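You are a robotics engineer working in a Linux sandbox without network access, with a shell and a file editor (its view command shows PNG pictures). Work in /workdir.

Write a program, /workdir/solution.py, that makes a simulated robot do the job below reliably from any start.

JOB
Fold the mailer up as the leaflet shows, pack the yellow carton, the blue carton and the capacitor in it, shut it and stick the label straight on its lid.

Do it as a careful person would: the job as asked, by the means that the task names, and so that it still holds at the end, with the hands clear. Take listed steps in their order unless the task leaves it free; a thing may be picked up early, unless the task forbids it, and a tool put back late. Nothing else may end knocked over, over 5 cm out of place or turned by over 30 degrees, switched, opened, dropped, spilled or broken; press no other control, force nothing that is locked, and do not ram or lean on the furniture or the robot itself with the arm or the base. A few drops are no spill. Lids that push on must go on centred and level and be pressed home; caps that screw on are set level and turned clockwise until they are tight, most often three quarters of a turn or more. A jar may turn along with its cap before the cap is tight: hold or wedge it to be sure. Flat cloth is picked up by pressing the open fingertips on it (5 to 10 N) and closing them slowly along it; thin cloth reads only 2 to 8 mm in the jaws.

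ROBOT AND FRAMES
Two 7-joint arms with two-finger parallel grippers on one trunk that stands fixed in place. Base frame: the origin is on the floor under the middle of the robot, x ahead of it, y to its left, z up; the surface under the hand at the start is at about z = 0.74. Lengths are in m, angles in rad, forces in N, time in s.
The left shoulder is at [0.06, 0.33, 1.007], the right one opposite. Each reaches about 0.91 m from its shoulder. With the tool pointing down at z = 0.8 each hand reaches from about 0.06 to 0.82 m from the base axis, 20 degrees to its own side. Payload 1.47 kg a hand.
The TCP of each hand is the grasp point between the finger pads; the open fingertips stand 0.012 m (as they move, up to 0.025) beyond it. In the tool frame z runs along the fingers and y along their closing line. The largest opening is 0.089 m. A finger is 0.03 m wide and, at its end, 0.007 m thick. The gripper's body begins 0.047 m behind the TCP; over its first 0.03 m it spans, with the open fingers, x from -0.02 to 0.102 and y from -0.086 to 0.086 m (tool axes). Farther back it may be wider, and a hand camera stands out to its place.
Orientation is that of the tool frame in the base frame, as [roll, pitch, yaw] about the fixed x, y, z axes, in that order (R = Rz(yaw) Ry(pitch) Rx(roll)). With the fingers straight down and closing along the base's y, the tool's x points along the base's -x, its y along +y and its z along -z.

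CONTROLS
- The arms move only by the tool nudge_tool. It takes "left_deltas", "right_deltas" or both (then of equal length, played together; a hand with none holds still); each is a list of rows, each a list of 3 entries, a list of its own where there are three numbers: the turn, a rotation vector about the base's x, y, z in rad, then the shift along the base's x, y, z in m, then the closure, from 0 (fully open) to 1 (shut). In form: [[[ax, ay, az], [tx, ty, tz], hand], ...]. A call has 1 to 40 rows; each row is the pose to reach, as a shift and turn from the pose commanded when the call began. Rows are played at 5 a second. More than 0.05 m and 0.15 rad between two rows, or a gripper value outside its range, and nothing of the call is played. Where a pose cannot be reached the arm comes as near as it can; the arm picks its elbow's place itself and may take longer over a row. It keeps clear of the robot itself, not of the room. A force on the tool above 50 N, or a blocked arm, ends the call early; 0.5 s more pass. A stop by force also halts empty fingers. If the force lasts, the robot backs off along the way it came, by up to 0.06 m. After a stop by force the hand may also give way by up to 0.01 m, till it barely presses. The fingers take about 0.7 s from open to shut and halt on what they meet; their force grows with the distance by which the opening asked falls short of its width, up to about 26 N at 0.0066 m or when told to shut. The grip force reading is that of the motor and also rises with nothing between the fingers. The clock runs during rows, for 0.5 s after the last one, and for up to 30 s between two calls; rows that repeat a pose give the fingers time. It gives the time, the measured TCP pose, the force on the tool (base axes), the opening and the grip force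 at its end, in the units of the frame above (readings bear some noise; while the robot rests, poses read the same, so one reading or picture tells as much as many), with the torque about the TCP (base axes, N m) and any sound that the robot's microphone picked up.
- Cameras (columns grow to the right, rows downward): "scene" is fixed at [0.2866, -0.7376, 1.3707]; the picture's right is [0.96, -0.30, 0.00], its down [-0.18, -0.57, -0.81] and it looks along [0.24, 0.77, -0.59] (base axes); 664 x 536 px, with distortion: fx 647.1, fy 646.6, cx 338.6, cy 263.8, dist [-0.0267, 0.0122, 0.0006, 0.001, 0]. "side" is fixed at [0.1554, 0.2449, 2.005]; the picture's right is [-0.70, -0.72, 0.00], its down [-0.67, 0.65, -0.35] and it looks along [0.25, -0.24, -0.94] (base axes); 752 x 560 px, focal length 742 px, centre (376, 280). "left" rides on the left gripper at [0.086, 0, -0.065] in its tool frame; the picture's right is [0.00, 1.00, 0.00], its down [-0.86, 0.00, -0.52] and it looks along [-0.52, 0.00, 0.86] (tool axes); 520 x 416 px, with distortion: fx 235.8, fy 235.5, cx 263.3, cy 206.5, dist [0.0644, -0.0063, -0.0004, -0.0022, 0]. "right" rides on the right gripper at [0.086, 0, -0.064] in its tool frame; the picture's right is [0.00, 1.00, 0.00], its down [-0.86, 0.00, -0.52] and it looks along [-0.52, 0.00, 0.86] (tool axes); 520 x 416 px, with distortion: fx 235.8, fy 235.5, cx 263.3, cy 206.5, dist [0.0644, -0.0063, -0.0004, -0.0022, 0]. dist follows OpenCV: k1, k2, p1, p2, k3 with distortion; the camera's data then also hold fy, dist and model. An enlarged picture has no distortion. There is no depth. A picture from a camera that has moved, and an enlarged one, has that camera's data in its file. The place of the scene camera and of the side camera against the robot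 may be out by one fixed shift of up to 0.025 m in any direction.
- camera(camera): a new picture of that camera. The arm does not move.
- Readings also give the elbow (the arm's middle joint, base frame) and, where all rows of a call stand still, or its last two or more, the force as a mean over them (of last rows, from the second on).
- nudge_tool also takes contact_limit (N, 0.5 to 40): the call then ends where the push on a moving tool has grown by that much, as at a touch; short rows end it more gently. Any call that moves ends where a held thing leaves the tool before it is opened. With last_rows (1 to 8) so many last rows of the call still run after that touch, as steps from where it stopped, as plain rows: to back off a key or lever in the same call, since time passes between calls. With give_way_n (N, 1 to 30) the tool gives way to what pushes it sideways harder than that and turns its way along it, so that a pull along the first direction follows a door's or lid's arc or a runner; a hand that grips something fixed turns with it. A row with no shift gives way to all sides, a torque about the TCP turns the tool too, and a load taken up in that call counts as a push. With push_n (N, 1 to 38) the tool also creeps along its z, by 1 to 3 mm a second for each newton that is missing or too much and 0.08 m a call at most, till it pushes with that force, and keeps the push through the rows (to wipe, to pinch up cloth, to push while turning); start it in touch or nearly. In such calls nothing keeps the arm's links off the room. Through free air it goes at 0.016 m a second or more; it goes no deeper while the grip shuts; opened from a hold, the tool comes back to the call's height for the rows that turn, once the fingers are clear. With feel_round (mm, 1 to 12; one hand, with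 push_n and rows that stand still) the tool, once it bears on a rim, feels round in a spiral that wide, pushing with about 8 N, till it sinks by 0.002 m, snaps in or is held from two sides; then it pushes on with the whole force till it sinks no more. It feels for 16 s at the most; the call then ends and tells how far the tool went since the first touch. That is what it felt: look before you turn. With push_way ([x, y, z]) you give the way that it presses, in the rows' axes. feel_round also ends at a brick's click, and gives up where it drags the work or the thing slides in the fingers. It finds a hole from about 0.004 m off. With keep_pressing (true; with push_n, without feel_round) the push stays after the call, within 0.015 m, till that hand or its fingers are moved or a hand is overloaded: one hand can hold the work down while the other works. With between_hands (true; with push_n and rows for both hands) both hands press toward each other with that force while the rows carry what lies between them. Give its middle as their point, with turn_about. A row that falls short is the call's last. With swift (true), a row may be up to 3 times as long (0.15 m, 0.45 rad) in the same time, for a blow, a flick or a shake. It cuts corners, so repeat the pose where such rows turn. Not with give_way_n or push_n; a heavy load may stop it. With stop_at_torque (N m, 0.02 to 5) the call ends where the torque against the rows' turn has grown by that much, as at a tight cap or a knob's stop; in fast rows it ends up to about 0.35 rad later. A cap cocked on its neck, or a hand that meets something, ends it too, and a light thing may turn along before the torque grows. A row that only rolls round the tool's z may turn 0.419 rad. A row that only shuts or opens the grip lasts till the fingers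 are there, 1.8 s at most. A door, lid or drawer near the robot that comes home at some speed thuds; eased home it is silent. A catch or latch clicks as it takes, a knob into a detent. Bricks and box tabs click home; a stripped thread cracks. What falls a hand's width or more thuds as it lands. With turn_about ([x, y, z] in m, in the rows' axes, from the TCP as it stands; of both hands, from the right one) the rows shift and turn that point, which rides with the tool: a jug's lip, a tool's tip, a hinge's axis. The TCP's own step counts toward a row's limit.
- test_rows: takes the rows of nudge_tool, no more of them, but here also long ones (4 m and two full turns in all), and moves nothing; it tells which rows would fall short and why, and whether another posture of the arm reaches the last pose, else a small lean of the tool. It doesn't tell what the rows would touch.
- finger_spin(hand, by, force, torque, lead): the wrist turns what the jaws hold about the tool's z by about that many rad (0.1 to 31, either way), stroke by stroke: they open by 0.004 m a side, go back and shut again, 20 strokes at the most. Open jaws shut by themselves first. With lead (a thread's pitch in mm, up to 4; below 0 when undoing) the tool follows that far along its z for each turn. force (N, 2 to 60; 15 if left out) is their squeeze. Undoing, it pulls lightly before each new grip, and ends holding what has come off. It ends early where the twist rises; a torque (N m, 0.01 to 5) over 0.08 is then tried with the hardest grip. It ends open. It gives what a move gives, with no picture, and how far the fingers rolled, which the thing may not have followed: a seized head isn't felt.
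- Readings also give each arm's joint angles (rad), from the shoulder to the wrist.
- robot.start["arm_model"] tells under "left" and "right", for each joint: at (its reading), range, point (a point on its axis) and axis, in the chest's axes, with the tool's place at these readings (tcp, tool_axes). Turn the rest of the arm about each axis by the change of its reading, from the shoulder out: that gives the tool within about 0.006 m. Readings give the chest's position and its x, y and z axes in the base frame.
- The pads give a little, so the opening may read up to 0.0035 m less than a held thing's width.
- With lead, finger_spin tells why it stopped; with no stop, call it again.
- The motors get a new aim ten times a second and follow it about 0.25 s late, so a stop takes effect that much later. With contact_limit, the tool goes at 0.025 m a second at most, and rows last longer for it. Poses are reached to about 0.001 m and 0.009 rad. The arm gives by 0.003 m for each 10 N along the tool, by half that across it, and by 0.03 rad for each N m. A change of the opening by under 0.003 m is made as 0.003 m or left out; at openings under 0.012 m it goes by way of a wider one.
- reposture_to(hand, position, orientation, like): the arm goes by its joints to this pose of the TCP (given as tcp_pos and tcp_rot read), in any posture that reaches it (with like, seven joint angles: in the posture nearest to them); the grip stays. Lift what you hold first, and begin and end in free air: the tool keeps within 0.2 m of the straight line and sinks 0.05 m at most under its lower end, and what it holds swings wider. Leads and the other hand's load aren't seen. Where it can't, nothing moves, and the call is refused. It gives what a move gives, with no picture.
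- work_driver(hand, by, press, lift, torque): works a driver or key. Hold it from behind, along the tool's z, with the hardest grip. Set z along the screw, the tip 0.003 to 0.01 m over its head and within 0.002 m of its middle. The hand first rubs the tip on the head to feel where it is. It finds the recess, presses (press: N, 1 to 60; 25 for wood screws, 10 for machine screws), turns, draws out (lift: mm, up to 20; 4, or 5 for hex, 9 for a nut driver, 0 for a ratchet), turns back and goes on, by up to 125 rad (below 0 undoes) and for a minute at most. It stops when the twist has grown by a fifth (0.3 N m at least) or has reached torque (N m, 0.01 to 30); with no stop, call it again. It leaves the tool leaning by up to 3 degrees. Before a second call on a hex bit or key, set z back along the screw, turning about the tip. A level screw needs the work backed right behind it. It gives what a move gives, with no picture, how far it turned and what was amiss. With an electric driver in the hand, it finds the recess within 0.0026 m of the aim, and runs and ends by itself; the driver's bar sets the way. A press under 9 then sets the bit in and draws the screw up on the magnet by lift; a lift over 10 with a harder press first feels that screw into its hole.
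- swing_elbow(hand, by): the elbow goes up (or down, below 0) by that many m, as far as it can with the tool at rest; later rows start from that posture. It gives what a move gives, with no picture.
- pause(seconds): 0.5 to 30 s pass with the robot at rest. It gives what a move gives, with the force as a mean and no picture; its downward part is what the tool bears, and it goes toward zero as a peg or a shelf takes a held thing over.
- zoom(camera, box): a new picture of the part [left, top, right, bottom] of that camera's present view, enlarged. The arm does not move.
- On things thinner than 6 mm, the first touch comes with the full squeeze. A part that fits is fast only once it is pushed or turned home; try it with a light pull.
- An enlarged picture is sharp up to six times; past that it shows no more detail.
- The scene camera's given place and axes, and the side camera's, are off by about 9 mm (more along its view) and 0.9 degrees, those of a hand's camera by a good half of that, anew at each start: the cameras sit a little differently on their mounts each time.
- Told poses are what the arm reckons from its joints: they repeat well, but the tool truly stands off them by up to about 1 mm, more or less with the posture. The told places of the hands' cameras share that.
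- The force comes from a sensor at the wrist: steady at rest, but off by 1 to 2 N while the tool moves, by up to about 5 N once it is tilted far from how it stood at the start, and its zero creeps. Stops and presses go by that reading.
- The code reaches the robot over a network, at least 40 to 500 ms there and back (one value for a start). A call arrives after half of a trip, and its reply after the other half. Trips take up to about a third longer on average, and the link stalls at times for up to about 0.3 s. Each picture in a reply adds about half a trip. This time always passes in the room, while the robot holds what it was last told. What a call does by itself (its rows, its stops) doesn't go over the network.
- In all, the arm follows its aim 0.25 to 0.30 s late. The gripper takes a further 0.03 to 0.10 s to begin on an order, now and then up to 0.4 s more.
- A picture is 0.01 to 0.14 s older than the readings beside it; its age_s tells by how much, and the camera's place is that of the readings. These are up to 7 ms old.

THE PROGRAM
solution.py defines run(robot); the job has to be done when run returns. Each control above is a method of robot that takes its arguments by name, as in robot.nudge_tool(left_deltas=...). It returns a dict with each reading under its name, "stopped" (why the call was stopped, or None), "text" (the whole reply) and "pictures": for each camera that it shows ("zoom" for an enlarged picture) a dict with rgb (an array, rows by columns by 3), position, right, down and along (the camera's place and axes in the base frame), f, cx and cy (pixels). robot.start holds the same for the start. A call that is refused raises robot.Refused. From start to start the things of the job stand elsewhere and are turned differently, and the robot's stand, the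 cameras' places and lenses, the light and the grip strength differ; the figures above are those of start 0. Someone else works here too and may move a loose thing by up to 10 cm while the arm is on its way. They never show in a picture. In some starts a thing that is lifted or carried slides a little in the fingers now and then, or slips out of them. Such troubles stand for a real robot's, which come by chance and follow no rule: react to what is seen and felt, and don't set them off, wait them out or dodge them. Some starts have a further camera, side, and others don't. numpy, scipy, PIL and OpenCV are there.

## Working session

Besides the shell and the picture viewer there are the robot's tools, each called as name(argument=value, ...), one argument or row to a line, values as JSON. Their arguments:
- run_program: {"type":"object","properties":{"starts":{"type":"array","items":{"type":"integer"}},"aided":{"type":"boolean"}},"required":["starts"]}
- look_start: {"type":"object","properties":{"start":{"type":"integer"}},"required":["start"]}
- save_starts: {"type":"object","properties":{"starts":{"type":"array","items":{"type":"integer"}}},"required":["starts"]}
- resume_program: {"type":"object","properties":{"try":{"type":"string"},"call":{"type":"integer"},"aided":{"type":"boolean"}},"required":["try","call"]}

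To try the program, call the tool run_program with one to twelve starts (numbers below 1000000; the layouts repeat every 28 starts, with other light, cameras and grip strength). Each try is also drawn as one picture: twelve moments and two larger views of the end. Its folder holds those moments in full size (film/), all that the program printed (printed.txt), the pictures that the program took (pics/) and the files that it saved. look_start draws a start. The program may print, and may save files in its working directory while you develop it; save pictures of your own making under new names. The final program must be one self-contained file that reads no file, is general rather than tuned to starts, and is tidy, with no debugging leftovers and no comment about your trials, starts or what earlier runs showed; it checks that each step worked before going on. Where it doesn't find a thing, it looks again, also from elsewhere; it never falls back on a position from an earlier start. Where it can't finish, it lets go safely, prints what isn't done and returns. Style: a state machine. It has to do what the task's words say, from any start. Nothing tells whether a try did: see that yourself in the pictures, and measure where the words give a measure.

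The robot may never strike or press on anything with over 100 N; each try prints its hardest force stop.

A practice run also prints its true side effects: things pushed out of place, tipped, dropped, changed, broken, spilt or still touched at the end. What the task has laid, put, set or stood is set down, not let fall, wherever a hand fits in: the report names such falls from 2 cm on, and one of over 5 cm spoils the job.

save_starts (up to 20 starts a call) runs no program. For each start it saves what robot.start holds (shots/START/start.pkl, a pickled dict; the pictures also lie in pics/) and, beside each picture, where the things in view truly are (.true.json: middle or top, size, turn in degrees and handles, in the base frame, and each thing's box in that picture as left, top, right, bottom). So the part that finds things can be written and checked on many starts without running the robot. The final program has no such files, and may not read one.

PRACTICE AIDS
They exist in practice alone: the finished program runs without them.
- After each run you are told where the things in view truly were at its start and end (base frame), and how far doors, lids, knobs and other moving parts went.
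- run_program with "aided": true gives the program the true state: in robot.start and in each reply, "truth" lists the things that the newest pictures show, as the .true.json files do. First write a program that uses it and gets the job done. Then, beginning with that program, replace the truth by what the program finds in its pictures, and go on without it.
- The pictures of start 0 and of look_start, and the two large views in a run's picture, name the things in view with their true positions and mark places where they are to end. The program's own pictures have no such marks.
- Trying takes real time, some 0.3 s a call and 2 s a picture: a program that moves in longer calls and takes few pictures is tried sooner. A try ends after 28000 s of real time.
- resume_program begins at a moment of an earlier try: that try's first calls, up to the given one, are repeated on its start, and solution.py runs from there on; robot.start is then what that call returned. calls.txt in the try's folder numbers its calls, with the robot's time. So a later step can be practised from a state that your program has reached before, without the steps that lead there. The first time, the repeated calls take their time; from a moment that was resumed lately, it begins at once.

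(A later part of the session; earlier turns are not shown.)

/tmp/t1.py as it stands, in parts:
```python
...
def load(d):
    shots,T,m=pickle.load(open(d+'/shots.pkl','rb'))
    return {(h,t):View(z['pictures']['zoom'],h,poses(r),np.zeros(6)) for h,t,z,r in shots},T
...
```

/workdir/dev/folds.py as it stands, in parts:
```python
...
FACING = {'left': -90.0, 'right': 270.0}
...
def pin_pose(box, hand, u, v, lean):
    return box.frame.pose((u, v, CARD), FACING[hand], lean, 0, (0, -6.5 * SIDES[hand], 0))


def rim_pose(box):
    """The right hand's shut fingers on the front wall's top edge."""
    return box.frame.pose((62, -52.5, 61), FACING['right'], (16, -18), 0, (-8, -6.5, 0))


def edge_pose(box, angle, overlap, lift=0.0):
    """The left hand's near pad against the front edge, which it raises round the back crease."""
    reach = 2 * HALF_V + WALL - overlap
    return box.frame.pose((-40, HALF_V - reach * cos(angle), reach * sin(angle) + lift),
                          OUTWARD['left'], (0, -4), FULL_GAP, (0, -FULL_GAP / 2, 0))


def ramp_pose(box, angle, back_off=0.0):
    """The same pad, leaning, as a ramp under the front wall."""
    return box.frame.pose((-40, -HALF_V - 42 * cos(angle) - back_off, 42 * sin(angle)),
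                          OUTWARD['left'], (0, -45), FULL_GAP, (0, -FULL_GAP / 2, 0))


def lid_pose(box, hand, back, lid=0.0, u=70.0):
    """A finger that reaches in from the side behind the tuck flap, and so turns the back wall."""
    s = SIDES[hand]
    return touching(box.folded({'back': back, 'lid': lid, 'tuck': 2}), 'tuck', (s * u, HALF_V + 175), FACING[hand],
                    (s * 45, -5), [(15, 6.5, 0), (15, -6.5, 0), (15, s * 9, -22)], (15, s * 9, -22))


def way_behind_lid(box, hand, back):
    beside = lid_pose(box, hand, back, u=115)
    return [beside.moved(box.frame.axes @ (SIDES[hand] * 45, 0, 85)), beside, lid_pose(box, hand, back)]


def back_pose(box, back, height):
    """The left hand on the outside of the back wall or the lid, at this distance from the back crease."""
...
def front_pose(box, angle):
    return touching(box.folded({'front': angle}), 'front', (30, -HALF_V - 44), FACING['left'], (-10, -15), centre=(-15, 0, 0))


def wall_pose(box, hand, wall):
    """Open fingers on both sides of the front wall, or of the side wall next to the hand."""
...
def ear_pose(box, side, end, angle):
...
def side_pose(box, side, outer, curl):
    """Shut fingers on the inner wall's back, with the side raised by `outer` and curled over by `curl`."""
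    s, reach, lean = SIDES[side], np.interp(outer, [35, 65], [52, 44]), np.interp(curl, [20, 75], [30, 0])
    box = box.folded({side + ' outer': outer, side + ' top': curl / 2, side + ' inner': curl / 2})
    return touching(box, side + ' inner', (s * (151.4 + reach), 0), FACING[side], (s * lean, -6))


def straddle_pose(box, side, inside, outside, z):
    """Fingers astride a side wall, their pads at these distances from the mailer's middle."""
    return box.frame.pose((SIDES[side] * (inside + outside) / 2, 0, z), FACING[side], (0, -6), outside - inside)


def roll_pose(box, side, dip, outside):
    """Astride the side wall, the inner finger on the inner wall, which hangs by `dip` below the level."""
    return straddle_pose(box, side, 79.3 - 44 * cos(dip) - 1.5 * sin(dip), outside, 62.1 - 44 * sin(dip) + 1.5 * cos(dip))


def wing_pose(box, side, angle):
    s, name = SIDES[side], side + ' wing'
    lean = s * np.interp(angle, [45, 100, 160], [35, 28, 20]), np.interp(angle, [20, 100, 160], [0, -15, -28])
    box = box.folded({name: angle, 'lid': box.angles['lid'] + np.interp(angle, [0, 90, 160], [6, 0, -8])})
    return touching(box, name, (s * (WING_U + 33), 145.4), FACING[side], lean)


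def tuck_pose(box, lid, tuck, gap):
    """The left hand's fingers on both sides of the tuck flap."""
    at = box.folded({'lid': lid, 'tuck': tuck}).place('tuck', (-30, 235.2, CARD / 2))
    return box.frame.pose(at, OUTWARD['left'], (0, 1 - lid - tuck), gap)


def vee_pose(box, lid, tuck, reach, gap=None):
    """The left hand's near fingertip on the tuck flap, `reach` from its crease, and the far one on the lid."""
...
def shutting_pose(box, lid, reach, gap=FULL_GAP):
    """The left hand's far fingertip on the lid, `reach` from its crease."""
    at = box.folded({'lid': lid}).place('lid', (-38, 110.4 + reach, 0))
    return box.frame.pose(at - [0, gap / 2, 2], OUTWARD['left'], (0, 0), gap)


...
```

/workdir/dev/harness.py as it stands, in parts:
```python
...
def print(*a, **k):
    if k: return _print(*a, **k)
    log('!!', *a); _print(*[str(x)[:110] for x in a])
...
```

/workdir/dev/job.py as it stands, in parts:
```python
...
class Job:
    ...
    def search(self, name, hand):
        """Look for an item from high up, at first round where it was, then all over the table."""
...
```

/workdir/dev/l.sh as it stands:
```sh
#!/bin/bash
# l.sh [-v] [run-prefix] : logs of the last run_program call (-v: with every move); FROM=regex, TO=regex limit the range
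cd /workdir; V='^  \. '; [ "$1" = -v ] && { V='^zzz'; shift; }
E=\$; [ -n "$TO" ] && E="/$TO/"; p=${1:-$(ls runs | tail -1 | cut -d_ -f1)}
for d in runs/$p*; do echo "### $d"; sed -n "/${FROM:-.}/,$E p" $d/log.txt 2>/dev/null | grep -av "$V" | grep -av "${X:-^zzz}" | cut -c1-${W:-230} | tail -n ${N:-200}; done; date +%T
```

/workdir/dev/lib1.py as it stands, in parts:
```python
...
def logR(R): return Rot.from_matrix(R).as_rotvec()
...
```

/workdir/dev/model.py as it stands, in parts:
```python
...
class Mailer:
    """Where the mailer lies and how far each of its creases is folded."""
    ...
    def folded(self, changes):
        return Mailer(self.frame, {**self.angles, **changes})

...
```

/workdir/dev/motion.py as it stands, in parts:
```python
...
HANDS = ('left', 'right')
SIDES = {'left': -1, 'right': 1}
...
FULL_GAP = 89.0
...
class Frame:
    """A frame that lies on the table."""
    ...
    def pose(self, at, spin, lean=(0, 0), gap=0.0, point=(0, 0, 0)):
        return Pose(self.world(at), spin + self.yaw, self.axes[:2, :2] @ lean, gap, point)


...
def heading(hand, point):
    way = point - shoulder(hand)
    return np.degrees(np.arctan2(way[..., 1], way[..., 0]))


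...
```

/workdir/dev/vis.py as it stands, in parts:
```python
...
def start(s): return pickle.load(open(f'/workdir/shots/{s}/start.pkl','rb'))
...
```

```bash
cd /workdir; for k in 3 12; do FROM='== crease' N=40 W=200 X='rest\|rise\|back_out\|view_from' dev/l.sh -v 066_start$k | head -32; done
```

```text
### runs/066_start3
== crease call 38 t67 real60 J [-0,-8,24,123,23,50,94] [1,-25,11,139,23,51,97]
  . 39 t74 pin l [-239.6,-72.9,260.2] [-0.2,-0.3,0] g0.0 r [30.4,85,4.2] [1,0.6,0.2] g0.0 | 
  . 40 t77 bear r [30.4,85.4,0.8] [1.3,-1.8,25.6] g0.0 | 
  . 41 t80 start_creases l [-40.1,-119.3,7.9] [-0.3,0.1,-0.2] g88.8 r [30.4,85.5,0.8] [1.1,-1.5,25.1] g0.0 | 
  . 42 t82 start_creases l [-40,-117,-1.1] [-3.8,-16.3,5.4] g89.2 r [30.4,85.5,0.9] [0.8,-0.9,24.4] g0.0 | 
  . 43 t84 start_creases l [-40.1,-117,-1.1] [-2.9,-13.1,3.4] g89.2 r [30.4,85.5,0.8] [0.8,-1,24.5] g0.0 | 
  . 44 t87 start_creases l [-39.7,-62.6,112.8] [-0.3,-0.1,-0.1] g88.8 r [30.4,85.5,0.8] [1,-1.5,25.1] g0.0 | 
!! crease: the front edge has slipped off the finger
  . 48 t94 ease r [30.6,85.5,2.2] [1.2,-0.8,3.2] g0.0 | 
== crease call 51 t100 real93 J [-8,-14,27,121,7,72,101] [-24,-34,26,135,15,76,-165]
  look 54 lr sup 0.98 err [0.9,0.1,0.1] F=-1/0 B=0/0 moved [0.2,0,-0.2]
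  . 55 t112 pin l [-239.3,-74,260.1] [-0.1,-0,-0.3] g0.0 r [29.1,84.4,2.4] [0.6,1,0.7] g0.0 | 
  . 56 t116 bear r [29.2,84.4,0.7] [0.7,-0.4,25.9] g0.0 | 
  . 57 t119 start_creases l [-39.6,-119.1,7.3] [-0.2,-0.3,-0.2] g88.3 r [29.2,84.4,0.8] [0.3,0.4,25.4] g0.0 | 
  . 58 t121 start_creases l [-38.8,-107.1,2.8] [-0.7,-4.2,5.6] g88.8 r [29.3,84.5,0.8] [-0,0.9,25] g0.0 | 
  . 59 t122 start_creases l [-38.4,-104.2,2.9] [-0.5,-4.7,6.6] g89.2 r [29.3,84.5,0.8] [-0,0.9,25.1] g0.0 | 
!! crease: the finger does not meet the front edge
  . 63 t130 ease r [29.4,84.7,2] [1,-0.2,3.1] g0.0 | 
== crease call 66 t135 real126 J [-8,-14,27,121,7,72,101] [-28,-36,30,135,17,77,-167]
  look 69 lr sup 0.98 err [0.8,0.3,-0] F=-1/-0 B=0/0 moved [-0.1,0.1,-0.1]
  . 70 t146 pin l [-238.8,-74.5,260.2] [0,-0.3,-0.2] g0.0 r [29.8,84.8,3.3] [1,0.1,-0.2] g0.0 | 
  . 71 t150 bear r [29.8,84.9,1.1] [0.5,0.5,25.4] g0.0 | 
  . 72 t153 start_creases l [-40,-119.9,7.7] [0,-0.1,-0.1] g88.8 r [29.8,84.9,1.1] [0.5,0.7,25.2] g0.0 | 
  . 73 t155 start_creases l [-39.1,-107.3,2.7] [-1.7,-4.4,6.2] g89.2 r [29.9,84.9,1.1] [0.5,1,24.9] g0.0 | 
  . 74 t156 start_creases l [-38.6,-105.4,3] [-1.3,-5.1,7] g89.2 r [29.9,84.9,1.1] [0.4,1,25] g0.0 | 
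  . 75 t160 start_creases l [-39.6,-60,110.5] [-0.2,-0,-0.1] g88.8 r [29.9,84.9,1.1] [0.6,0.7,25.2] g0.0 | 
!! crease: the front edge has slipped off the finger
== end call 75 t160 real147
15:49:40
### runs/066_start12
== crease call 50 t94 real93 J [-14,-36,26,144,30,51,109] [16,6,8,106,20,57,80]
  . 51 t101 pin l [-221.2,-88.4,260.4] [0.4,0.4,0.3] g0.0 r [29.7,84.9,4.3] [-0.1,0.4,0.1] g0.0 | M [-1.9,0.7,0.5] 
  . 52 t104 bear r [29.7,85.3,0.3] [0.7,-1.9,25.5] g0.0 | M [-1.9,0.7,0.5] 
  . 53 t107 start_creases l [-39.5,-119,8.8] [0,0,0.1] g88.5 r [29.8,85.4,0.3] [0.7,-2,25.5] g0.0 | M [-1.9,0.7,0.5] 
  . 54 t109 start_creases l [-39.3,-109,0.5] [-0.7,-5.6,2.2] g88.9 r [29.8,85.4,0.3] [0.7,-1.7,25.4] g0.0 | M [-1.9,0.7,0.5] 
  . 55 t111 start_creases l [-39.8,-108.4,0.7] [-0.1,-8,2.2] g88.9 r [29.8,85.6,0.3] [0.5,-1.3,25.1] g0.0 | M [-1.6,1.6,-0.5] 
  . 56 t114 start_creases l [-39.8,-60,111.4] [-0.4,-0.4,0.6] g88.5 r [29.8,86.4,0.4] [0.3,0.3,25.5] g0.0 | B=8 M [-2.2,2.9,-0.5] 
!! crease: the front edge has slipped off the finger
  . 60 t122 ease r [29.7,86.6,1] [0.9,-1.8,7.4] g0.0 | M [-2.2,2.9,-0.5] 
== crease call 63 t127 real129 J [-14,-41,21,140,14,80,110] [-7,3,27,105,-1,72,-149]
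  look 66 lr sup 0.93 err [2.3,-1.4,0] F=14/0 B=5/8 moved [-0.3,0.6,-0.5]
  . 67 t139 pin l [-220.4,-91,260.1] [0,0,0.2] g0.0 r [29.9,84.1,1.4] [-0.2,0.2,4] g0.0 | M [-1.9,2.3,-0] 
  . 68 t142 bear r [29.9,84.3,0.4] [0.5,0.3,25.3] g0.0 | M [-1.9,2.3,-0] 
  . 69 t146 start_creases l [-39.6,-118.8,8.2] [0.1,-0,0.2] g88.9 r [29.9,84.3,0.4] [0.7,-0.5,26.3] g0.0 | M [-1.9,2.3,-0] 
  . 70 t148 start_creases l [-39.2,-107.6,0.7] [-0,-4,2.3] g88.9 r [29.9,84.3,0.4] [0.7,-0.1,26.1] g0.0 | B=3 M [-1.9,2.3,-0] 
  . 71 t149 start_creases l [-39.5,-107.2,0.8] [-0.2,-7.4,2] g89.3 r [29.8,84.4,0.4] [0.6,0.1,26] g0.0 | M [-1.9,2.3,-0] 
  . 72 t153 start_creases l [-39.6,-59.5,111.4] [-1.2,-1.8,-0.3] g88.9 r [29.5,84.9,0.4] [0.4,0.3,26] g0.0 | B=44 F=5 Rout=4 Lout=3 M [-2.8,17.6,-0] 
!! crease: the front edge has slipped off the finger
== end call 72 t153 real156
15:49:40
```

```bash
cd /workdir; for k in 2 13 21 9; do FROM='== crease' TO='^!!' W=260 X='rest\|rise\|back_out\|view_from' dev/l.sh -v 066_start$k | head -16; done
```

```text
### runs/066_start2
== crease call 36 t70 real71 J [12,-9,3,123,22,54,81] [-6,-25,28,137,27,48,109]
  . 37 t78 pin l [-226.8,-84.8,259.6] [0.1,-0.3,-0.1] g0.0 r [29.7,85.7,4.5] [0.1,-0.3,0] g0.0 | 
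  . 38 t81 bear r [29.6,85.6,0.9] [1.2,-2.7,25.9] g0.0 | M [-1.9,-0.7,0.5] 
  . 39 t84 start_creases l [-39.8,-118.6,7.8] [-0.1,-0.1,-0.2] g88.8 r [29.5,85.7,1] [0.2,-2.5,25.4] g0.0 | M [-1.9,-0.7,0.5] 
  . 40 t87 start_creases l [-39.3,-110.4,0.4] [0.3,-9.5,5.3] g89.3 r [29.5,85.8,1] [0,-2.1,25] g0.0 | M [-1.9,-0.7,0.5] 
  . 41 t90 start_creases l [-40.9,-62.7,112.4] [-2.1,-6.1,3.8] g89.3 r [29.7,87.2,1.1] [0.3,-0.2,25.6] g0.0 | B=41 F=8 Rout=3 Lout=2 M [-2.1,13.6,-0.5] 
  . 42 t95 start_creases l [-40.2,-92,9.2] [0.9,-0.4,-0.2] g88.8 r [29.7,87.3,1.1] [0,-0.1,25.6] g0.0 | F=1 B=16 M [-1.8,3.4,-0.5] 
  . 43 t97 ease r [29.5,87.2,2] [1,-0.1,5.6] g0.0 | M [-1.8,3.4,-0.5] 
  . 44 t99 start_creases r [48.7,-5.5,5.1] [0.4,-0.5,7.5] g0.0 | F=12 M [-4.4,4.8,-2.5] 
  . 45 t102 bear r [48.8,-5.3,2.9] [-2.4,1.5,25.7] g0.0 | F=18 Rout=1 M [-4.4,4.8,-2.5] 
  . 46 t105 start_creases l [-40,-113.4,106.4] [0.9,-0,-0.4] g88.8 r [48.8,-5.3,2.9] [-2.4,1.4,26.2] g0.0 | F=25 M [-4.4,4.8,-2.5] 
  look 48 l sup 0.96 err [1.7,0.8,0.1] F=25/25 B=15/15 moved [-2.5,5.7,-2.5]
  * 49 t116 start_creases l [-161.7,201.4,120.5] [-0,-0.6,0.1] g0.0 r [51.9,-8.9,2.9] [-2.2,1.2,26.2] g0.0 | left hand : row 27 (row 27: joint 7 at its end (1 is at the shoulder); short by 0.028 m and 0.07 rad)
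!! crease: left hand out of reach, approached as far as the arm can: row 27 (row 27: joint 7 at its end (1 is at the shoulder); short by 0.028 m and 0.07 rad)
== crease call 56 t130 real136 J [113,-69,-59,116,-57,106,-102] [16,-29,6,135,3,74,-148]
### runs/066_start13
== crease call 38 t84 real70 J [-0,-19,2,133,24,60,70] [3,-23,33,136,23,44,126]
  . 39 t92 pin l [-228.9,-77.1,259.5] [0,-0.2,0.1] g0.0 r [29.9,85,3.7] [0.1,0.1,-0.3] g0.0 | 
  . 40 t95 bear r [29.6,85.3,0.3] [2.4,-2.6,25.6] g0.0 | 
  . 41 t99 start_creases l [-39.3,-119,7.1] [0,-0.3,0.2] g88.8 r [29.6,85.3,0.3] [2.2,-2.5,25.5] g0.0 | 
  . 42 t101 start_creases l [-39.2,-109.6,0.1] [0.5,-7.6,5.6] g89.1 r [29.6,85.3,0.3] [2.2,-2.3,25.6] g0.0 | 
  . 43 t105 start_creases l [-39.7,-62.8,111.5] [-0.6,-5.1,2.8] g88.8 r [29.4,86.2,0.5] [0.7,-0.6,24.6] g0.0 | B=40 F=7 Rout=3 Lout=2 M [-0.3,13.8,-0.4] 
  . 44 t110 start_creases l [-39.6,-93.6,9] [-0,-0.4,0.4] g88.8 r [29.4,86.4,0.3] [1.6,-1.3,26.2] g0.0 | B=11 F=0 M [-0.4,2.6,-0.4] 
  . 45 t112 ease r [29.3,86.5,1.1] [3,-1.4,6.5] g0.0 | M [-0.4,2.6,-0.4] 
  . 46 t114 start_creases r [48.8,-5.3,5.1] [-0.2,0.5,6.9] g0.0 | F=12 M [-0.9,4.5,-2.4] 
  . 47 t118 bear r [48.5,-5.3,2.3] [-1.3,1,25.7] g0.0 | F=17 Rout=1 M [-1.9,4.3,-2.4] 
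  . 48 t122 start_creases l [-39.6,-114.3,106.4] [-0.2,-0.3,0.1] g88.8 r [48.6,-5.2,2.3] [-1.3,1.1,25.8] g0.0 | F=25 M [-0.9,4.5,-2.4] 
  look 50 l sup 0.97 err [-1.8,-0.2,0.3] F=24/25 B=13/12 moved [-2.5,4.4,-2.1]
  * 51 t130 start_creases l [-222.6,-90.7,259.5] [-0.4,-0.3,0.1] g0.0 r [51.6,-7.9,2.3] [-0.4,0.3,27] g0.0 | M [1.8,0.2,-0.3] left hand : row 10 (row 10: joint 6, 7 at its end (1 is at the shoulder); short by 0.001 m and 0.192 rad)
!! crease: left hand out of reach, approached as far as the arm can: row 10 (row 10: joint 6, 7 at its end (1 is at the shoulder); short by 0.001 m and 0.192 rad)
== crease call 56 t139 real127 J [118,-54,-72,106,129,-95,-175] [53,-26,-11,133,-5,74,-126]
### runs/066_start21
== crease call 56 t110 real93 J [-11,-63,23,156,38,72,93] [2,-39,26,145,35,58,92]
  . 57 t117 pin l [-232.2,-90,260.2] [0.1,-0,0.2] g0.0 r [31.1,85.2,4.9] [-0.2,-0.3,0] g0.0 | 
  . 58 t120 bear r [30.5,85.9,0.4] [0.1,-2.6,25.6] g0.0 | 
  . 59 t124 start_creases l [-40,-119.1,7.8] [0.2,-0,0] g88.8 r [30.5,85.9,0.4] [0.3,-2.6,25.7] g0.0 | 
  . 60 t126 start_creases l [-39.7,-109.3,0.4] [-0.2,-8.8,5.3] g89.2 r [30.5,85.9,0.5] [0,-2.2,25.4] g0.0 | 
  . 61 t130 start_creases l [-40.9,-61.8,112.1] [-1.1,-3.8,2] g88.8 r [30.6,87.3,0.9] [0,-0.6,26.2] g0.0 | B=40 F=7 Rout=4 Lout=2 M [-0.4,14.8,-0.4] 
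  * 62 t133 start_creases l [-40.3,-120.3,33.4] [-0.5,1.2,-0.2] g88.8 r [30.6,87.4,0.8] [-0.2,-0.3,25.8] g0.0 | B=10 F=0 M [-0.4,2.7,-0.4] left hand : row 9 (row 9: the arm would meet the robot's body; short by 0.008 m and 0.122 rad)
!! crease: left hand out of reach, approached as far as the arm can: row 9 (row 9: the arm would meet the robot's body; short by 0.008 m and 0.122 rad)
== crease call 69 t146 real134 J [23,-61,-2,151,-2,90,118] [5,-43,18,142,13,80,-164]
  look 72 lr sup 0.72 err [-1,-0.7,-0.2] F=17/0 B=-0/10 moved [-1.5,1.1,-0.5]
  . 73 t158 pin l [-229.3,-93,260.5] [0,0.2,0] g0.0 r [30.1,84.3,3] [0,0,0.2] g0.0 | 
  . 74 t161 bear r [29.9,84.4,0.7] [-1.1,-0.5,25.7] g0.0 | 
  . 75 t165 start_creases l [-40.1,-119.2,8.3] [-0.1,-0.1,0.3] g88.8 r [29.9,84.4,0.7] [-1.1,-0.7,26.1] g0.0 | 
  . 76 t167 start_creases l [-40.5,-109.5,0.3] [-0.3,-10.5,7.5] g89.2 r [30,84.5,0.7] [-1.3,-0,25.4] g0.0 | B=3 
  . 77 t168 start_creases l [-40.6,-109.4,0.3] [-1.1,-6.9,5] g89.2 r [30,84.6,0.7] [-1.2,-0,25.4] g0.0 | 
### runs/066_start9
== crease call 115 t250 real244 J [16,-10,-6,126,17,48,98] [25,7,-3,107,19,51,94]
  * 116 t257 pin l [-229.1,-83.7,259.4] [-0,-0.1,0.3] g0.0 r [197.1,-55,231] [-0.3,-0.4,0.3] g0.0 | right hand : row 26 (row 26: joint 7 at its end (1 is at the shoulder); short by 0.006 m and 0.157 rad)
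!! crease: right hand out of reach, approached as far as the arm can: row 26 (row 26: joint 7 at its end (1 is at the shoulder); short by 0.006 m and 0.157 rad)
== crease call 118 t261 real250 J [12,-15,-5,123,-1,72,106] [-31,90,131,98,-83,131,-100]
  look 121 lr sup 0.98 err [0.3,-0.4,-0.6] F=-1/0 B=0/0 moved [0.3,-0.2,0]
  * 122 t271 pin l [-229.1,-83.6,260] [0.2,-0,0.5] g0.0 r [195.2,-56.2,231.3] [0.2,-0,-0.3] g0.0 | right hand : row 26 (row 26: joint 7 at its end (1 is at the shoulder); short by 0.006 m and 0.157 rad)
!! crease: right hand out of reach, approached as far as the arm can: row 26 (row 26: joint 7 at its end (1 is at the shoulder); short by 0.006 m and 0.157 rad)
15:49:40
```

```bash
cd /workdir; grep -a '^==' runs/066_start1/log.txt | cut -c1-120; FROM='== right wing' W=210 X='rest\|rise\|back_out\|view_from' dev/l.sh -v 066_start1/ | head -48
```

```text
== survey call 2 t0 real2 J [43,-28,-22,122,-10,85,-155] [37,-7,4,108,1,79,-139]
== align call 15 t21 real20 J [-7,-28,20,132,10,74,98] [-1,15,17,110,-27,41,85] place [508,0,-90] edge 432.00
== crease call 29 t50 real46 J [5,-14,12,129,22,50,95] [-6,-15,23,129,26,50,93]
== back call 44 t103 real103 J [142,-74,-101,70,-30,63,-164] [-6,28,35,132,0,8,-157]
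== front call 58 t152 real162 J [38,-14,-14,128,11,48,108] [-22,25,38,131,-1,23,-164]
== right ears call 70 t187 real200 J [31,-14,-8,129,14,48,106] [-79,-75,59,122,82,104,66]
== left ears call 85 t240 real278 J [34,16,-4,131,42,28,80] [-123,16,149,129,4,46,114]
== left side call 105 t300 real370 J [35,-14,-11,129,12,47,107] [-120,-17,153,132,54,28,80]
== left lock call 114 t324 real415 J [98,-8,-68,112,8,61,-126] [-112,-19,145,132,58,30,78]
== right side call 135 t371 real506 J [41,-15,-17,129,10,47,108] [-111,19,139,129,-3,46,119]
== right lock call 149 t406 real581 J [43,16,-12,131,45,29,78] [-51,55,108,108,-46,77,-88]
== yellow call 170 t452 real668 J [40,-15,-15,130,10,47,109] [-110,19,138,129,-4,46,120]
== blue call 184 t490 real713 J [51,18,-7,90,-11,76,133] [-118,25,141,126,-16,75,120]
== capacitor call 202 t537 real764 J [54,18,-11,90,-10,76,132] [-119,25,141,126,-16,74,120]
== right wing call 215 t571 real800 J [54,18,-12,90,-9,76,132] [-119,25,141,126,-16,74,120]
== left wing call 226 t610 real870 J [140,-41,-107,132,-83,45,-94] [-112,19,140,130,-2,46,118]
== tuck call 242 t658 real952 J [50,-16,-25,130,6,46,112] [-42,59,83,132,-93,66,-83]
== shut call 260 t700 real1018 J [149,22,-132,127,37,56,89] [-53,68,88,141,-99,57,-81]
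== right wing call 271 t723 real1053 J [148,25,-141,126,16,75,87] [-72,63,122,122,-50,100,-104]
== right wing call 280 t743 real1071 J [87,-40,-55,125,-32,82,-122] [-121,24,143,126,-15,74,119]
== end call 285 t757 real1085
### runs/066_start1/calls.txt
### runs/066_start1/d0013_item.pkl
### runs/066_start1/d0013_survey.pkl
### runs/066_start1/d0015_item.pkl
### runs/066_start1/d0022_mailer.pkl
### runs/066_start1/d0029_mailer.pkl
### runs/066_start1/d0042_mailer.pkl
### runs/066_start1/d0052_mailer.pkl
### runs/066_start1/d0058_mailer.pkl
### runs/066_start1/d0070_mailer.pkl
### runs/066_start1/d0075_mailer.pkl
### runs/066_start1/d0085_mailer.pkl
### runs/066_start1/d0095_mailer.pkl
### runs/066_start1/d0105_mailer.pkl
### runs/066_start1/d0114_mailer.pkl
### runs/066_start1/d0135_mailer.pkl
### runs/066_start1/d0140_mailer.pkl
### runs/066_start1/d0149_mailer.pkl
### runs/066_start1/d0170_mailer.pkl
### runs/066_start1/d0172_item.pkl
### runs/066_start1/d0184_item.pkl
### runs/066_start1/d0186_item.pkl
### runs/066_start1/d0189_item.pkl
### runs/066_start1/d0202_item.pkl
### runs/066_start1/d0204_item.pkl
### runs/066_start1/d0215_item.pkl
### runs/066_start1/d0220_mailer.pkl
### runs/066_start1/d0226_mailer.pkl
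### runs/066_start1/d0236_mailer.pkl
### runs/066_start1/d0242_mailer.pkl
### runs/066_start1/d0251_mailer.pkl
### runs/066_start1/d0260_mailer.pkl
### runs/066_start1/d0274_mailer.pkl
### runs/066_start1/d0283_mailer.pkl
### runs/066_start1/film
### runs/066_start1/film.png
### runs/066_start1/log.txt
### runs/066_start1/pics
### runs/066_start1/printed.txt
### runs/066_start1/solution.py
### runs/066_start1/state_align_15.pkl
### runs/066_start1/state_back_44.pkl
### runs/066_start1/state_blue_184.pkl
### runs/066_start1/state_capacitor_202.pkl
### runs/066_start1/state_crease_29.pkl
### runs/066_start1/state_front_58.pkl
### runs/066_start1/state_left_ears_85.pkl
### runs/066_start1/state_left_lock_114.pkl
```

```bash
cd /workdir; for k in 9 12; do grep -a -B2 '^  \*.*drag' runs/066_start$k/log.txt | cut -c1-200; done
```

```text
  . 33 t62 rise l [408.4,-85.7,240.1] [0.3,0.3,0.2] g46.0 | 
  . 34 t68 drag l [182.2,-19.1,6.1] [0.6,0.1,0.4] g0.0 r [-182.4,19.4,6.2] [0.4,0.3,0.1] g0.0 | 
  * 35 t71 drag l [197.2,18,4.9] [0.6,0.2,0.4] g0.0 r [-167.1,-28.6,5.1] [0.4,0.6,1.6] g0.0 | M [8.3,-8.1,9.6] stopped in row 13 (right hand): the force on the tool passed its limit at 50 N (the readi
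  look 32 lr sup 0.97 err [2.1,-0.5,-0.5] moved [-4.6,14,-13.5]
  . 33 t64 drag l [-181.9,20.4,6.1] [0,0.2,0.2] g0.0 r [181.7,-20,5.5] [-0.2,0.2,0.2] g0.0 | M [-2.1,0.5,0.5] 
  * 34 t68 drag l [-185.8,-49,3.5] [0.4,-0.2,0.9] g0.0 r [179.7,-30.8,3.1] [-0.2,0.1,0.4] g0.0 | M [-7.1,-26,4.5] stopped in row 18 (right hand): the force on the tool passed its limit at 50 N (the re
```

```bash
cd /workdir; sed -i 's|for d in runs/$p\*; do|for d in runs/$p $( [ -d runs/$p ] \|\| echo runs/$p* ); do [ -d $d ] \|\| continue;|' dev/l.sh; FROM='== right wing' W=200 X='rest\|rise\|back_out\|view_from' dev/l.sh -v 066_start1 | head -44 | cut -c1-190
```

```text
### runs/066_start1
== right wing call 215 t571 real800 J [54,18,-12,90,-9,76,132] [-119,25,141,126,-16,74,120]
  . 216 t578 hold_wall l [-83.4,-19.7,40.7] [-0.3,-0.4,0.1] g34.1 | 
  . 217 t581 hold_wall l [-83.6,-19.4,40.1] [-0.5,-0.1,0.3] g9.6 | 
  . 218 t583 bear l [-83.3,-19.4,40.2] [-1.9,1.7,12.1] g9.6 | 
  look 220 r sup 0.93 err [1.3,0.5,0] moved [0.8,0.6,-0.1]
  . 221 t593 swing_flap l [-83.6,-20.7,39.9] [-2.1,1.4,11.4] g9.6 r [96,79.6,98.5] [-0.5,0.6,1.1] g0.0 | 
  . 222 t596 swing_flap l [-84,-21.1,39.8] [-1.9,-0,11.5] g9.6 r [47,34,97.1] [1,-1.4,0.6] g0.0 | Rw=163 lid=-4 
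  . 224 t605 swing_flap l [-83.7,-20.9,39.8] [-1.3,0.2,11.2] g9.6 r [163.4,4.7,193.4] [-0.4,0.5,1] g0.0 | lid=-2 Rw=96 
  look 226 r sup 0.87 err [0.5,-0.9,0] Rw=76/96 moved [0.2,-2.3,-0]
== left wing call 226 t610 real870 J [140,-41,-107,132,-83,45,-94] [-112,19,140,130,-2,46,118]
  . 227 t612 ease l [-83.8,-17.8,41.4] [-0.5,-0.8,-0.3] g9.6 | M [-0.5,1.9,-0] 
  . 232 t625 hold_wall r [82.2,-18,40.2] [-0.2,-0.5,0.3] g33.5 | M [-0.5,1.9,-0] 
  . 233 t626 hold_wall r [82.2,-17.8,39.9] [-0.3,-0.5,0.3] g9.6 | M [-0.5,1.9,-0] 
  . 234 t629 bear r [82.3,-18,40] [0.3,1.9,11.5] g9.6 | M [-0.5,1.9,-0] 
  look 236 l sup 1.00 err [0.3,-1,-0] moved [-0.2,0.9,-0]
  . 237 t641 swing_flap l [-96.2,80.3,97.3] [0.1,-0.1,-0.1] g0.0 r [82.3,-19.2,40] [-0.1,1,12.1] g9.6 | 
  . 238 t644 swing_flap l [-47.5,35.4,98.6] [-1.5,-1.5,-0.2] g0.0 r [82.8,-19.5,39.7] [0.9,-0.3,12.6] g9.6 | Lw=163 lid=-4 
  . 240 t653 swing_flap l [-163.6,5.5,195.8] [-0,0.1,0.2] g0.0 r [82.5,-19.4,39.7] [0.7,0.1,12.6] g9.6 | lid=-1 Lw=96 
  look 242 l sup 1.00 err [0,-0.3,-0.2] Lw=87/96 moved [-0.2,-0.3,-0.1]
== tuck call 242 t658 real952 J [50,-16,-25,130,6,46,112] [-42,59,83,132,-93,66,-83]
  . 243 t660 ease r [82.5,-18.4,40.5] [0.3,-0.5,0.3] g9.6 | 
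  . 248 t671 pin l [-221.2,-101.2,260] [-0.2,-0.5,0.4] g0.0 r [62.1,-52.6,63] [-0.3,-0,0.8] g0.0 | 
  . 249 t674 bear r [62.6,-53.8,57.9] [0.5,0.8,10.1] g0.0 | 
  look 251 l sup 1.00 err [0.1,-0.7,0.1] moved [0,0.6,0.3]
  . 252 t681 fold_tuck l [-29.9,54.3,185.5] [0.1,-0.3,0.7] g49.9 r [62.3,-54.7,57.8] [-0.9,0.6,10.5] g0.0 | 
  . 253 t682 fold_tuck l [-30.1,54.6,184.7] [0.6,-0.2,0.5] g2.8 r [62.3,-54.9,57.8] [-0.7,0.3,10.7] g0.0 | 
  . 254 t686 fold_tuck l [-28.5,45.8,164.8] [1,-1.9,3.3] g2.8 r [62.4,-54.9,57.5] [-1.3,0.9,10.4] g0.0 | tuck=87 lid=-6 M [-0.2,1.7,-0.1] 
  . 256 t693 fold_tuck l [-29.9,34.7,177.1] [0.5,-0.4,4.1] g2.8 r [62.3,-55,57.4] [0.6,-0.8,11.1] g0.0 | tuck=49 lid=1 
  . 257 t694 fold_tuck l [-30.3,35.1,176.5] [-0.6,-0.4,0.6] g40.0 r [62.3,-55,57.4] [0.4,-0.7,11.1] g0.0 | M [-0.2,1.7,-0.1] 
  . 258 t696 fold_tuck l [-30,-2.9,239] [-0.4,-0,0.7] g40.0 r [62.3,-54.9,57.4] [0.7,-0.6,11.1] g0.0 | M [-0.2,1.7,-0.1] 
  look 260 l sup 1.00 err [1.6,-0.5,0.2] tuck=57/49 moved [0.4,1.2,0]
== shut call 260 t700 real1018 J [149,22,-132,127,37,56,89] [-53,68,88,141,-99,57,-81]
  . 261 t704 shut_lid l [-38.1,76.7,188.1] [0,-0.5,0.6] g88.7 r [61.8,-56,57.3] [0.3,-0.7,10.7] g0.0 | M [-1.6,0.5,-0.2] 
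  . 262 t706 shut_lid l [-37.9,48.8,144] [-0.2,-1.3,5.2] g89.3 r [61.8,-56.1,57.3] [0.2,-0.6,10.6] g0.0 | tuck=107 lid=12 M [-1.6,0.5,-0.2] 
  . 263 t708 shut_lid l [-37.9,25.1,131.5] [0.2,-0.6,3.2] g31.9 r [61.9,-56.2,57.3] [0.2,-0.8,10.5] g0.0 | tuck=128 lid=9 M [-1.6,0.5,-0.2] 
  * 264 t712 shut_lid l [-38.1,-23.1,91.3] [0.5,1.4,1.9] g30.4 r [61.7,-56.8,57] [0.6,-1.6,10.7] g0.0 | tuck=121 lid=57 M [-1.6,-0.5,-0.2] left hand : row 7 (row 7: joint 1, 7 at its end (1 
!! shut: the lid has jammed
  . 268 t718 ease r [61.4,-54.7,58.1] [-0.6,-0.7,1.5] g0.0 | M [-2.6,-0.5,1.8] 
== right wing call 271 t723 real1053 J [148,25,-141,126,16,75,87] [-72,63,122,122,-50,100,-104]
  look 274 lr sup 0.67 err [1,-1.9,-0.4] lid=31/28 tuck=70/71 moved [-1.6,-2.4,1.5]
  . 275 t735 hold_wall l [-82.8,-18.7,40.7] [-0.5,-0.1,0.8] g34.4 r [236.4,-73.7,259.8] [-0.1,-0,0.2] g0.0 | M [0.5,33.2,-12.6] 
  . 276 t737 hold_wall l [-82.8,-19,40.8] [-0.5,-0,0.8] g0.0 | M [0.5,33.2,-12.6] 
!! right wing: the fingers are not on the side wall
```

```bash
cd /workdir
cat > dev/margins.py <<'E'
exec(open('/workdir/dev/offline.py').read().split("if __name__")[0])
sys.path.insert(0,'/workdir/dev'); from kin import *
d=pickle.load(open('/workdir/shots/0/start.pkl','rb')); K={h:Kin(d['arm_model'][h]) for h in HANDS}
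def joints(hand,pose,side=0.):
    """IK with the upper arm kept in the vertical plane (j3=0), wrist j6>0, j7 unlimited"""
    k=K[hand]; s=-SIDES[hand]; p,R=pose.tcp/1000,pose.axes
    hd=heading(hand,pose.at); best=None
    for j5 in (0,-60,60):
        q=np.radians([0,0,0,120,j5,50,0.]); q[0]=np.radians(hd*J1[hand][0]+J1[hand][1]); q[6]=np.radians(s*(pose.spin-hd))
        for it in range(40):
            pp,RR,P,A=k.fk(q); e=np.r_[p-pp,0.3*logR(R@RR.T)]
            if np.linalg.norm(e)<2e-4: break
            J=np.vstack([np.cross(A,pp-P).T,0.3*A.T]); J[:,2]=0
            dq=J.T@np.linalg.solve(J@J.T+1e-5*np.eye(6),e); q+=dq*min(1,0.3/np.abs(dq).max())
        else: continue
        q=np.degrees(q)
        if best is None or abs(q[4])<abs(best[4]): best=q
    return best
J1={'left':(1,0),'right':(-1,0)}
def ops(F):
    b=Mailer(F); up=b.folded({'front':88,'back':88}); O={}
    exec(open('/workdir/dev/ops.py').read(),{**globals(),'b':b,'up':up,'O':O,'F':F}); return O
if __name__=='__main__':
    if len(sys.argv)<2: print(np.degrees(K['left'].lim).round().tolist())
    places=[(490,0,-90),(400,0,-90),(570,0,-90),(490,100,-80),(490,0,-100),(490,0,-80)]
    print(' '*16,*['%-22s'%str(p) for p in places]); T={}
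    for p in places:
        for n,(h,poses) in ops(Frame(*p)).items():
            if len(sys.argv)>1 and not re.search(sys.argv[1],n): continue
            Q=[joints(h,x) for x in poses]; Q=np.array([q for q in Q if q is not None]); miss=len(poses)-len(Q)
            T.setdefault(n,[]).append('%4.0f j6 %3.0f j5 %3.0f%s   '%(np.abs(Q[:,6]).max(),Q[:,5].min(),np.abs(Q[:,4]).max(),'!' if miss else ' ') if len(Q) else 'none'.ljust(22))
    for n,r in T.items(): print('%-16s'%n,*r)
E
cat > dev/ops.py <<'E'
O['pin back']='right',[pin_pose(b,'right',30,85,(20,0))]
O['pin base']='right',[pin_pose(b,'right',50,-5,(20,-8))]
O['pin panel']='right',[pin_pose(b,'right',165,0,(15,0))]
O['edge']='left',[edge_pose(b,a,5) for a in (0,45)]
O['ramp']='left',[ramp_pose(b,a,o) for a,o in ((25,35),(12,0),(70,0))]
O['lid L']='left',way_behind_lid(b,'left',8)+[lid_pose(b,'left',a) for a in (45,90,132)]
O['back']='left',[back_pose(b,134,h) for h in (150,100,48)]+[back_pose(b,156,48)]
O['front']='left',[front_pose(b,a) for a in (15,80,150)]
O['rim']='right',[rim_pose(b)]
for h in HANDS:
    s=SIDES[h]; c=h[0].upper()
    O['hold front '+c]=h,[wall_pose(up,h,'front')]
    O['hold side '+c]=h,[wall_pose(up,h,'side')]
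    O['ears '+c]=h,[ear_pose(up,h,e,a) for e in ('front','back') for a in (-27,60,148)]
    O['nudge lid '+c]=h,way_behind_lid(b,h,68)+[lid_pose(b,h,99)]
    O['side '+c]=h,[F.pose((s*240,0,10),FACING[h],(s*30,-6))]+[side_pose(up,h,a,10) for a in (13,60,85)]+[side_pose(up,h,90,75)]
    O['straddle '+c]=h,[roll_pose(up,h,-15,102),straddle_pose(up,h,82,82,11),straddle_pose(up,h,81,81,67)]
    O['wing '+c]=h,[wing_pose(up,h,a) for a in (-27,60,163)]
O['pack']='left',[F.pose(p,FACING['left'],(0,-10),40) for p in ((-175,-15,35),(-23,-3,11),(23,-3,11))]
O['tuck']='left',[tuck_pose(up,0,a,0) for a in (0,45,90)]
O['vee']='left',[vee_pose(up,*a) for a in ((0,35,40,FULL_GAP),(10,128,36),(70,112,25))]+[shutting_pose(up,90,80)]
E
python3 dev/margins.py
```

```text
[[-175.0, 175.0], [-116.0, 118.0], [-175.0, 175.0], [-3.0, 181.0], [-175.0, 175.0], [-95.0, 178.0], [-175.0, 175.0]]
                 (490, 0, -90)          (400, 0, -90)          (570, 0, -90)          (490, 100, -80)        (490, 0, -100)         (490, 0, -80)         
pin back          180 j6  35 j5  33      184 j6  26 j5  41      177 j6  44 j5  27      175 j6  43 j5  27      174 j6  29 j5  35      187 j6  41 j5  30    
pin base          195 j6  15 j5  52      203 j6   9 j5  69      189 j6  21 j5  41      187 j6  20 j5  41      185 j6   9 j5  54      203 j6  21 j5  48    
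pin panel         190 j6  28 j5  31      192 j6  22 j5  39      187 j6  35 j5  26      185 j6  34 j5  27      182 j6  22 j5  36      197 j6  34 j5  27    
edge              134 j6  25 j5   6      144 j6  20 j5   8      127 j6  31 j5   4      136 j6  21 j5   7      121 j6  24 j5   4      147 j6  26 j5   7    
ramp              233 j6 -39 j5 104      235 j6 -44 j5  91       67 j6 -39 j5  82       84 j6 -44 j5  84      239 j6  22 j5 123      230 j6  37 j5  88    
lid L             218 j6  42 j5  72      223 j6  37 j5  78      215 j6  46 j5  67!     220 j6  43 j5  72      221 j6  51 j5  63      217 j6  32 j5  84    
back              211 j6  39 j5  65      212 j6  34 j5  72      208 j6  43 j5  59      214 j6  39 j5  66      215 j6  48 j5  57      208 j6  30 j5  75    
front             126 j6   6 j5  34      104 j6   7 j5  52      140 j6   9 j5  15      119 j6   5 j5  49      151 j6   2 j5  14      107 j6  12 j5  38    
rim               164 j6   1 j5  25      120 j6  -1 j5  19      174 j6   7 j5  28      167 j6   6 j5  23      105 j6   2 j5  31      197 j6   7 j5  47    
hold front L       86 j6  23 j5  42       88 j6  17 j5  49       87 j6  29 j5  36       82 j6  21 j5  47       77 j6  29 j5  39       98 j6  17 j5  43    
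hold side L       108 j6  15 j5  44       94 j6  17 j5  51      122 j6  17 j5  34      103 j6  13 j5  50      125 j6  10 j5  38       95 j6  21 j5  44    
ears L            223 j6   7 j5  68      231 j6   0 j5  80      215 j6  13 j5  58      229 j6   4 j5  72      223 j6  12 j5  57      224 j6   1 j5  81    
nudge lid L       210 j6  47 j5  64      215 j6  43 j5  68      206 j6  52 j5  59      214 j6  48 j5  64      213 j6  56 j5  57      209 j6  38 j5  71    
side L            231 j6  34 j5  59      237 j6  30 j5  66      223 j6  38 j5  52      236 j6  35 j5  60      230 j6  39 j5  49      232 j6  26 j5  73    
straddle L        145 j6  27 j5   7      137 j6  22 j5  10      150 j6  33 j5   5      144 j6  23 j5   8      157 j6  27 j5   4      132 j6  27 j5   9    
wing L            209 j6  -2 j5  62      211 j6 -11 j5  63      205 j6   3 j5  51      224 j6  -4 j5  85      221 j6   6 j5  68      205 j6  -2 j5  69    
hold front R       86 j6  23 j5  42       88 j6  17 j5  49       87 j6  29 j5  36       90 j6  28 j5  36       98 j6  17 j5  43       77 j6  29 j5  39    
hold side R       108 j6  15 j5  44       94 j6  17 j5  51      122 j6  17 j5  34      118 j6  18 j5  35       95 j6  21 j5  44      125 j6  10 j5  38    
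ears R            223 j6   7 j5  68      231 j6   0 j5  80      215 j6  13 j5  58      214 j6  12 j5  60      224 j6   1 j5  81      223 j6  12 j5  57    
nudge lid R       210 j6  47 j5  64      215 j6  43 j5  68      206 j6  52 j5  59      206 j6  50 j5  60      209 j6  38 j5  71      213 j6  56 j5  57    
side R            231 j6  34 j5  59      237 j6  30 j5  66      223 j6  38 j5  52      223 j6  36 j5  54      232 j6  26 j5  73      230 j6  39 j5  49    
straddle R        145 j6  27 j5   7      137 j6  22 j5  10      150 j6  33 j5   5      148 j6  33 j5   5      132 j6  27 j5   9      157 j6  27 j5   4    
wing R            209 j6  -2 j5  62      211 j6 -11 j5  63      205 j6   3 j5  51      204 j6   2 j5  52      205 j6  -2 j5  69      221 j6   6 j5  68    
pack              150 j6  20 j5  14      141 j6  18 j5  19      156 j6  25 j5  10      151 j6  18 j5  17      166 j6  21 j5  12      132 j6  21 j5  16    
tuck              252 j6  27 j5 123      253 j6  34 j5 109      251 j6  23 j5 131      190 j6 -90 j5  72      257 j6  17 j5 138      193 j6 -85 j5  72    
vee               200 j6  23 j5  77      206 j6  29 j5  73      191 j6  20 j5  74      204 j6  23 j5  79      197 j6  14 j5  88      203 j6  31 j5  68    
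```

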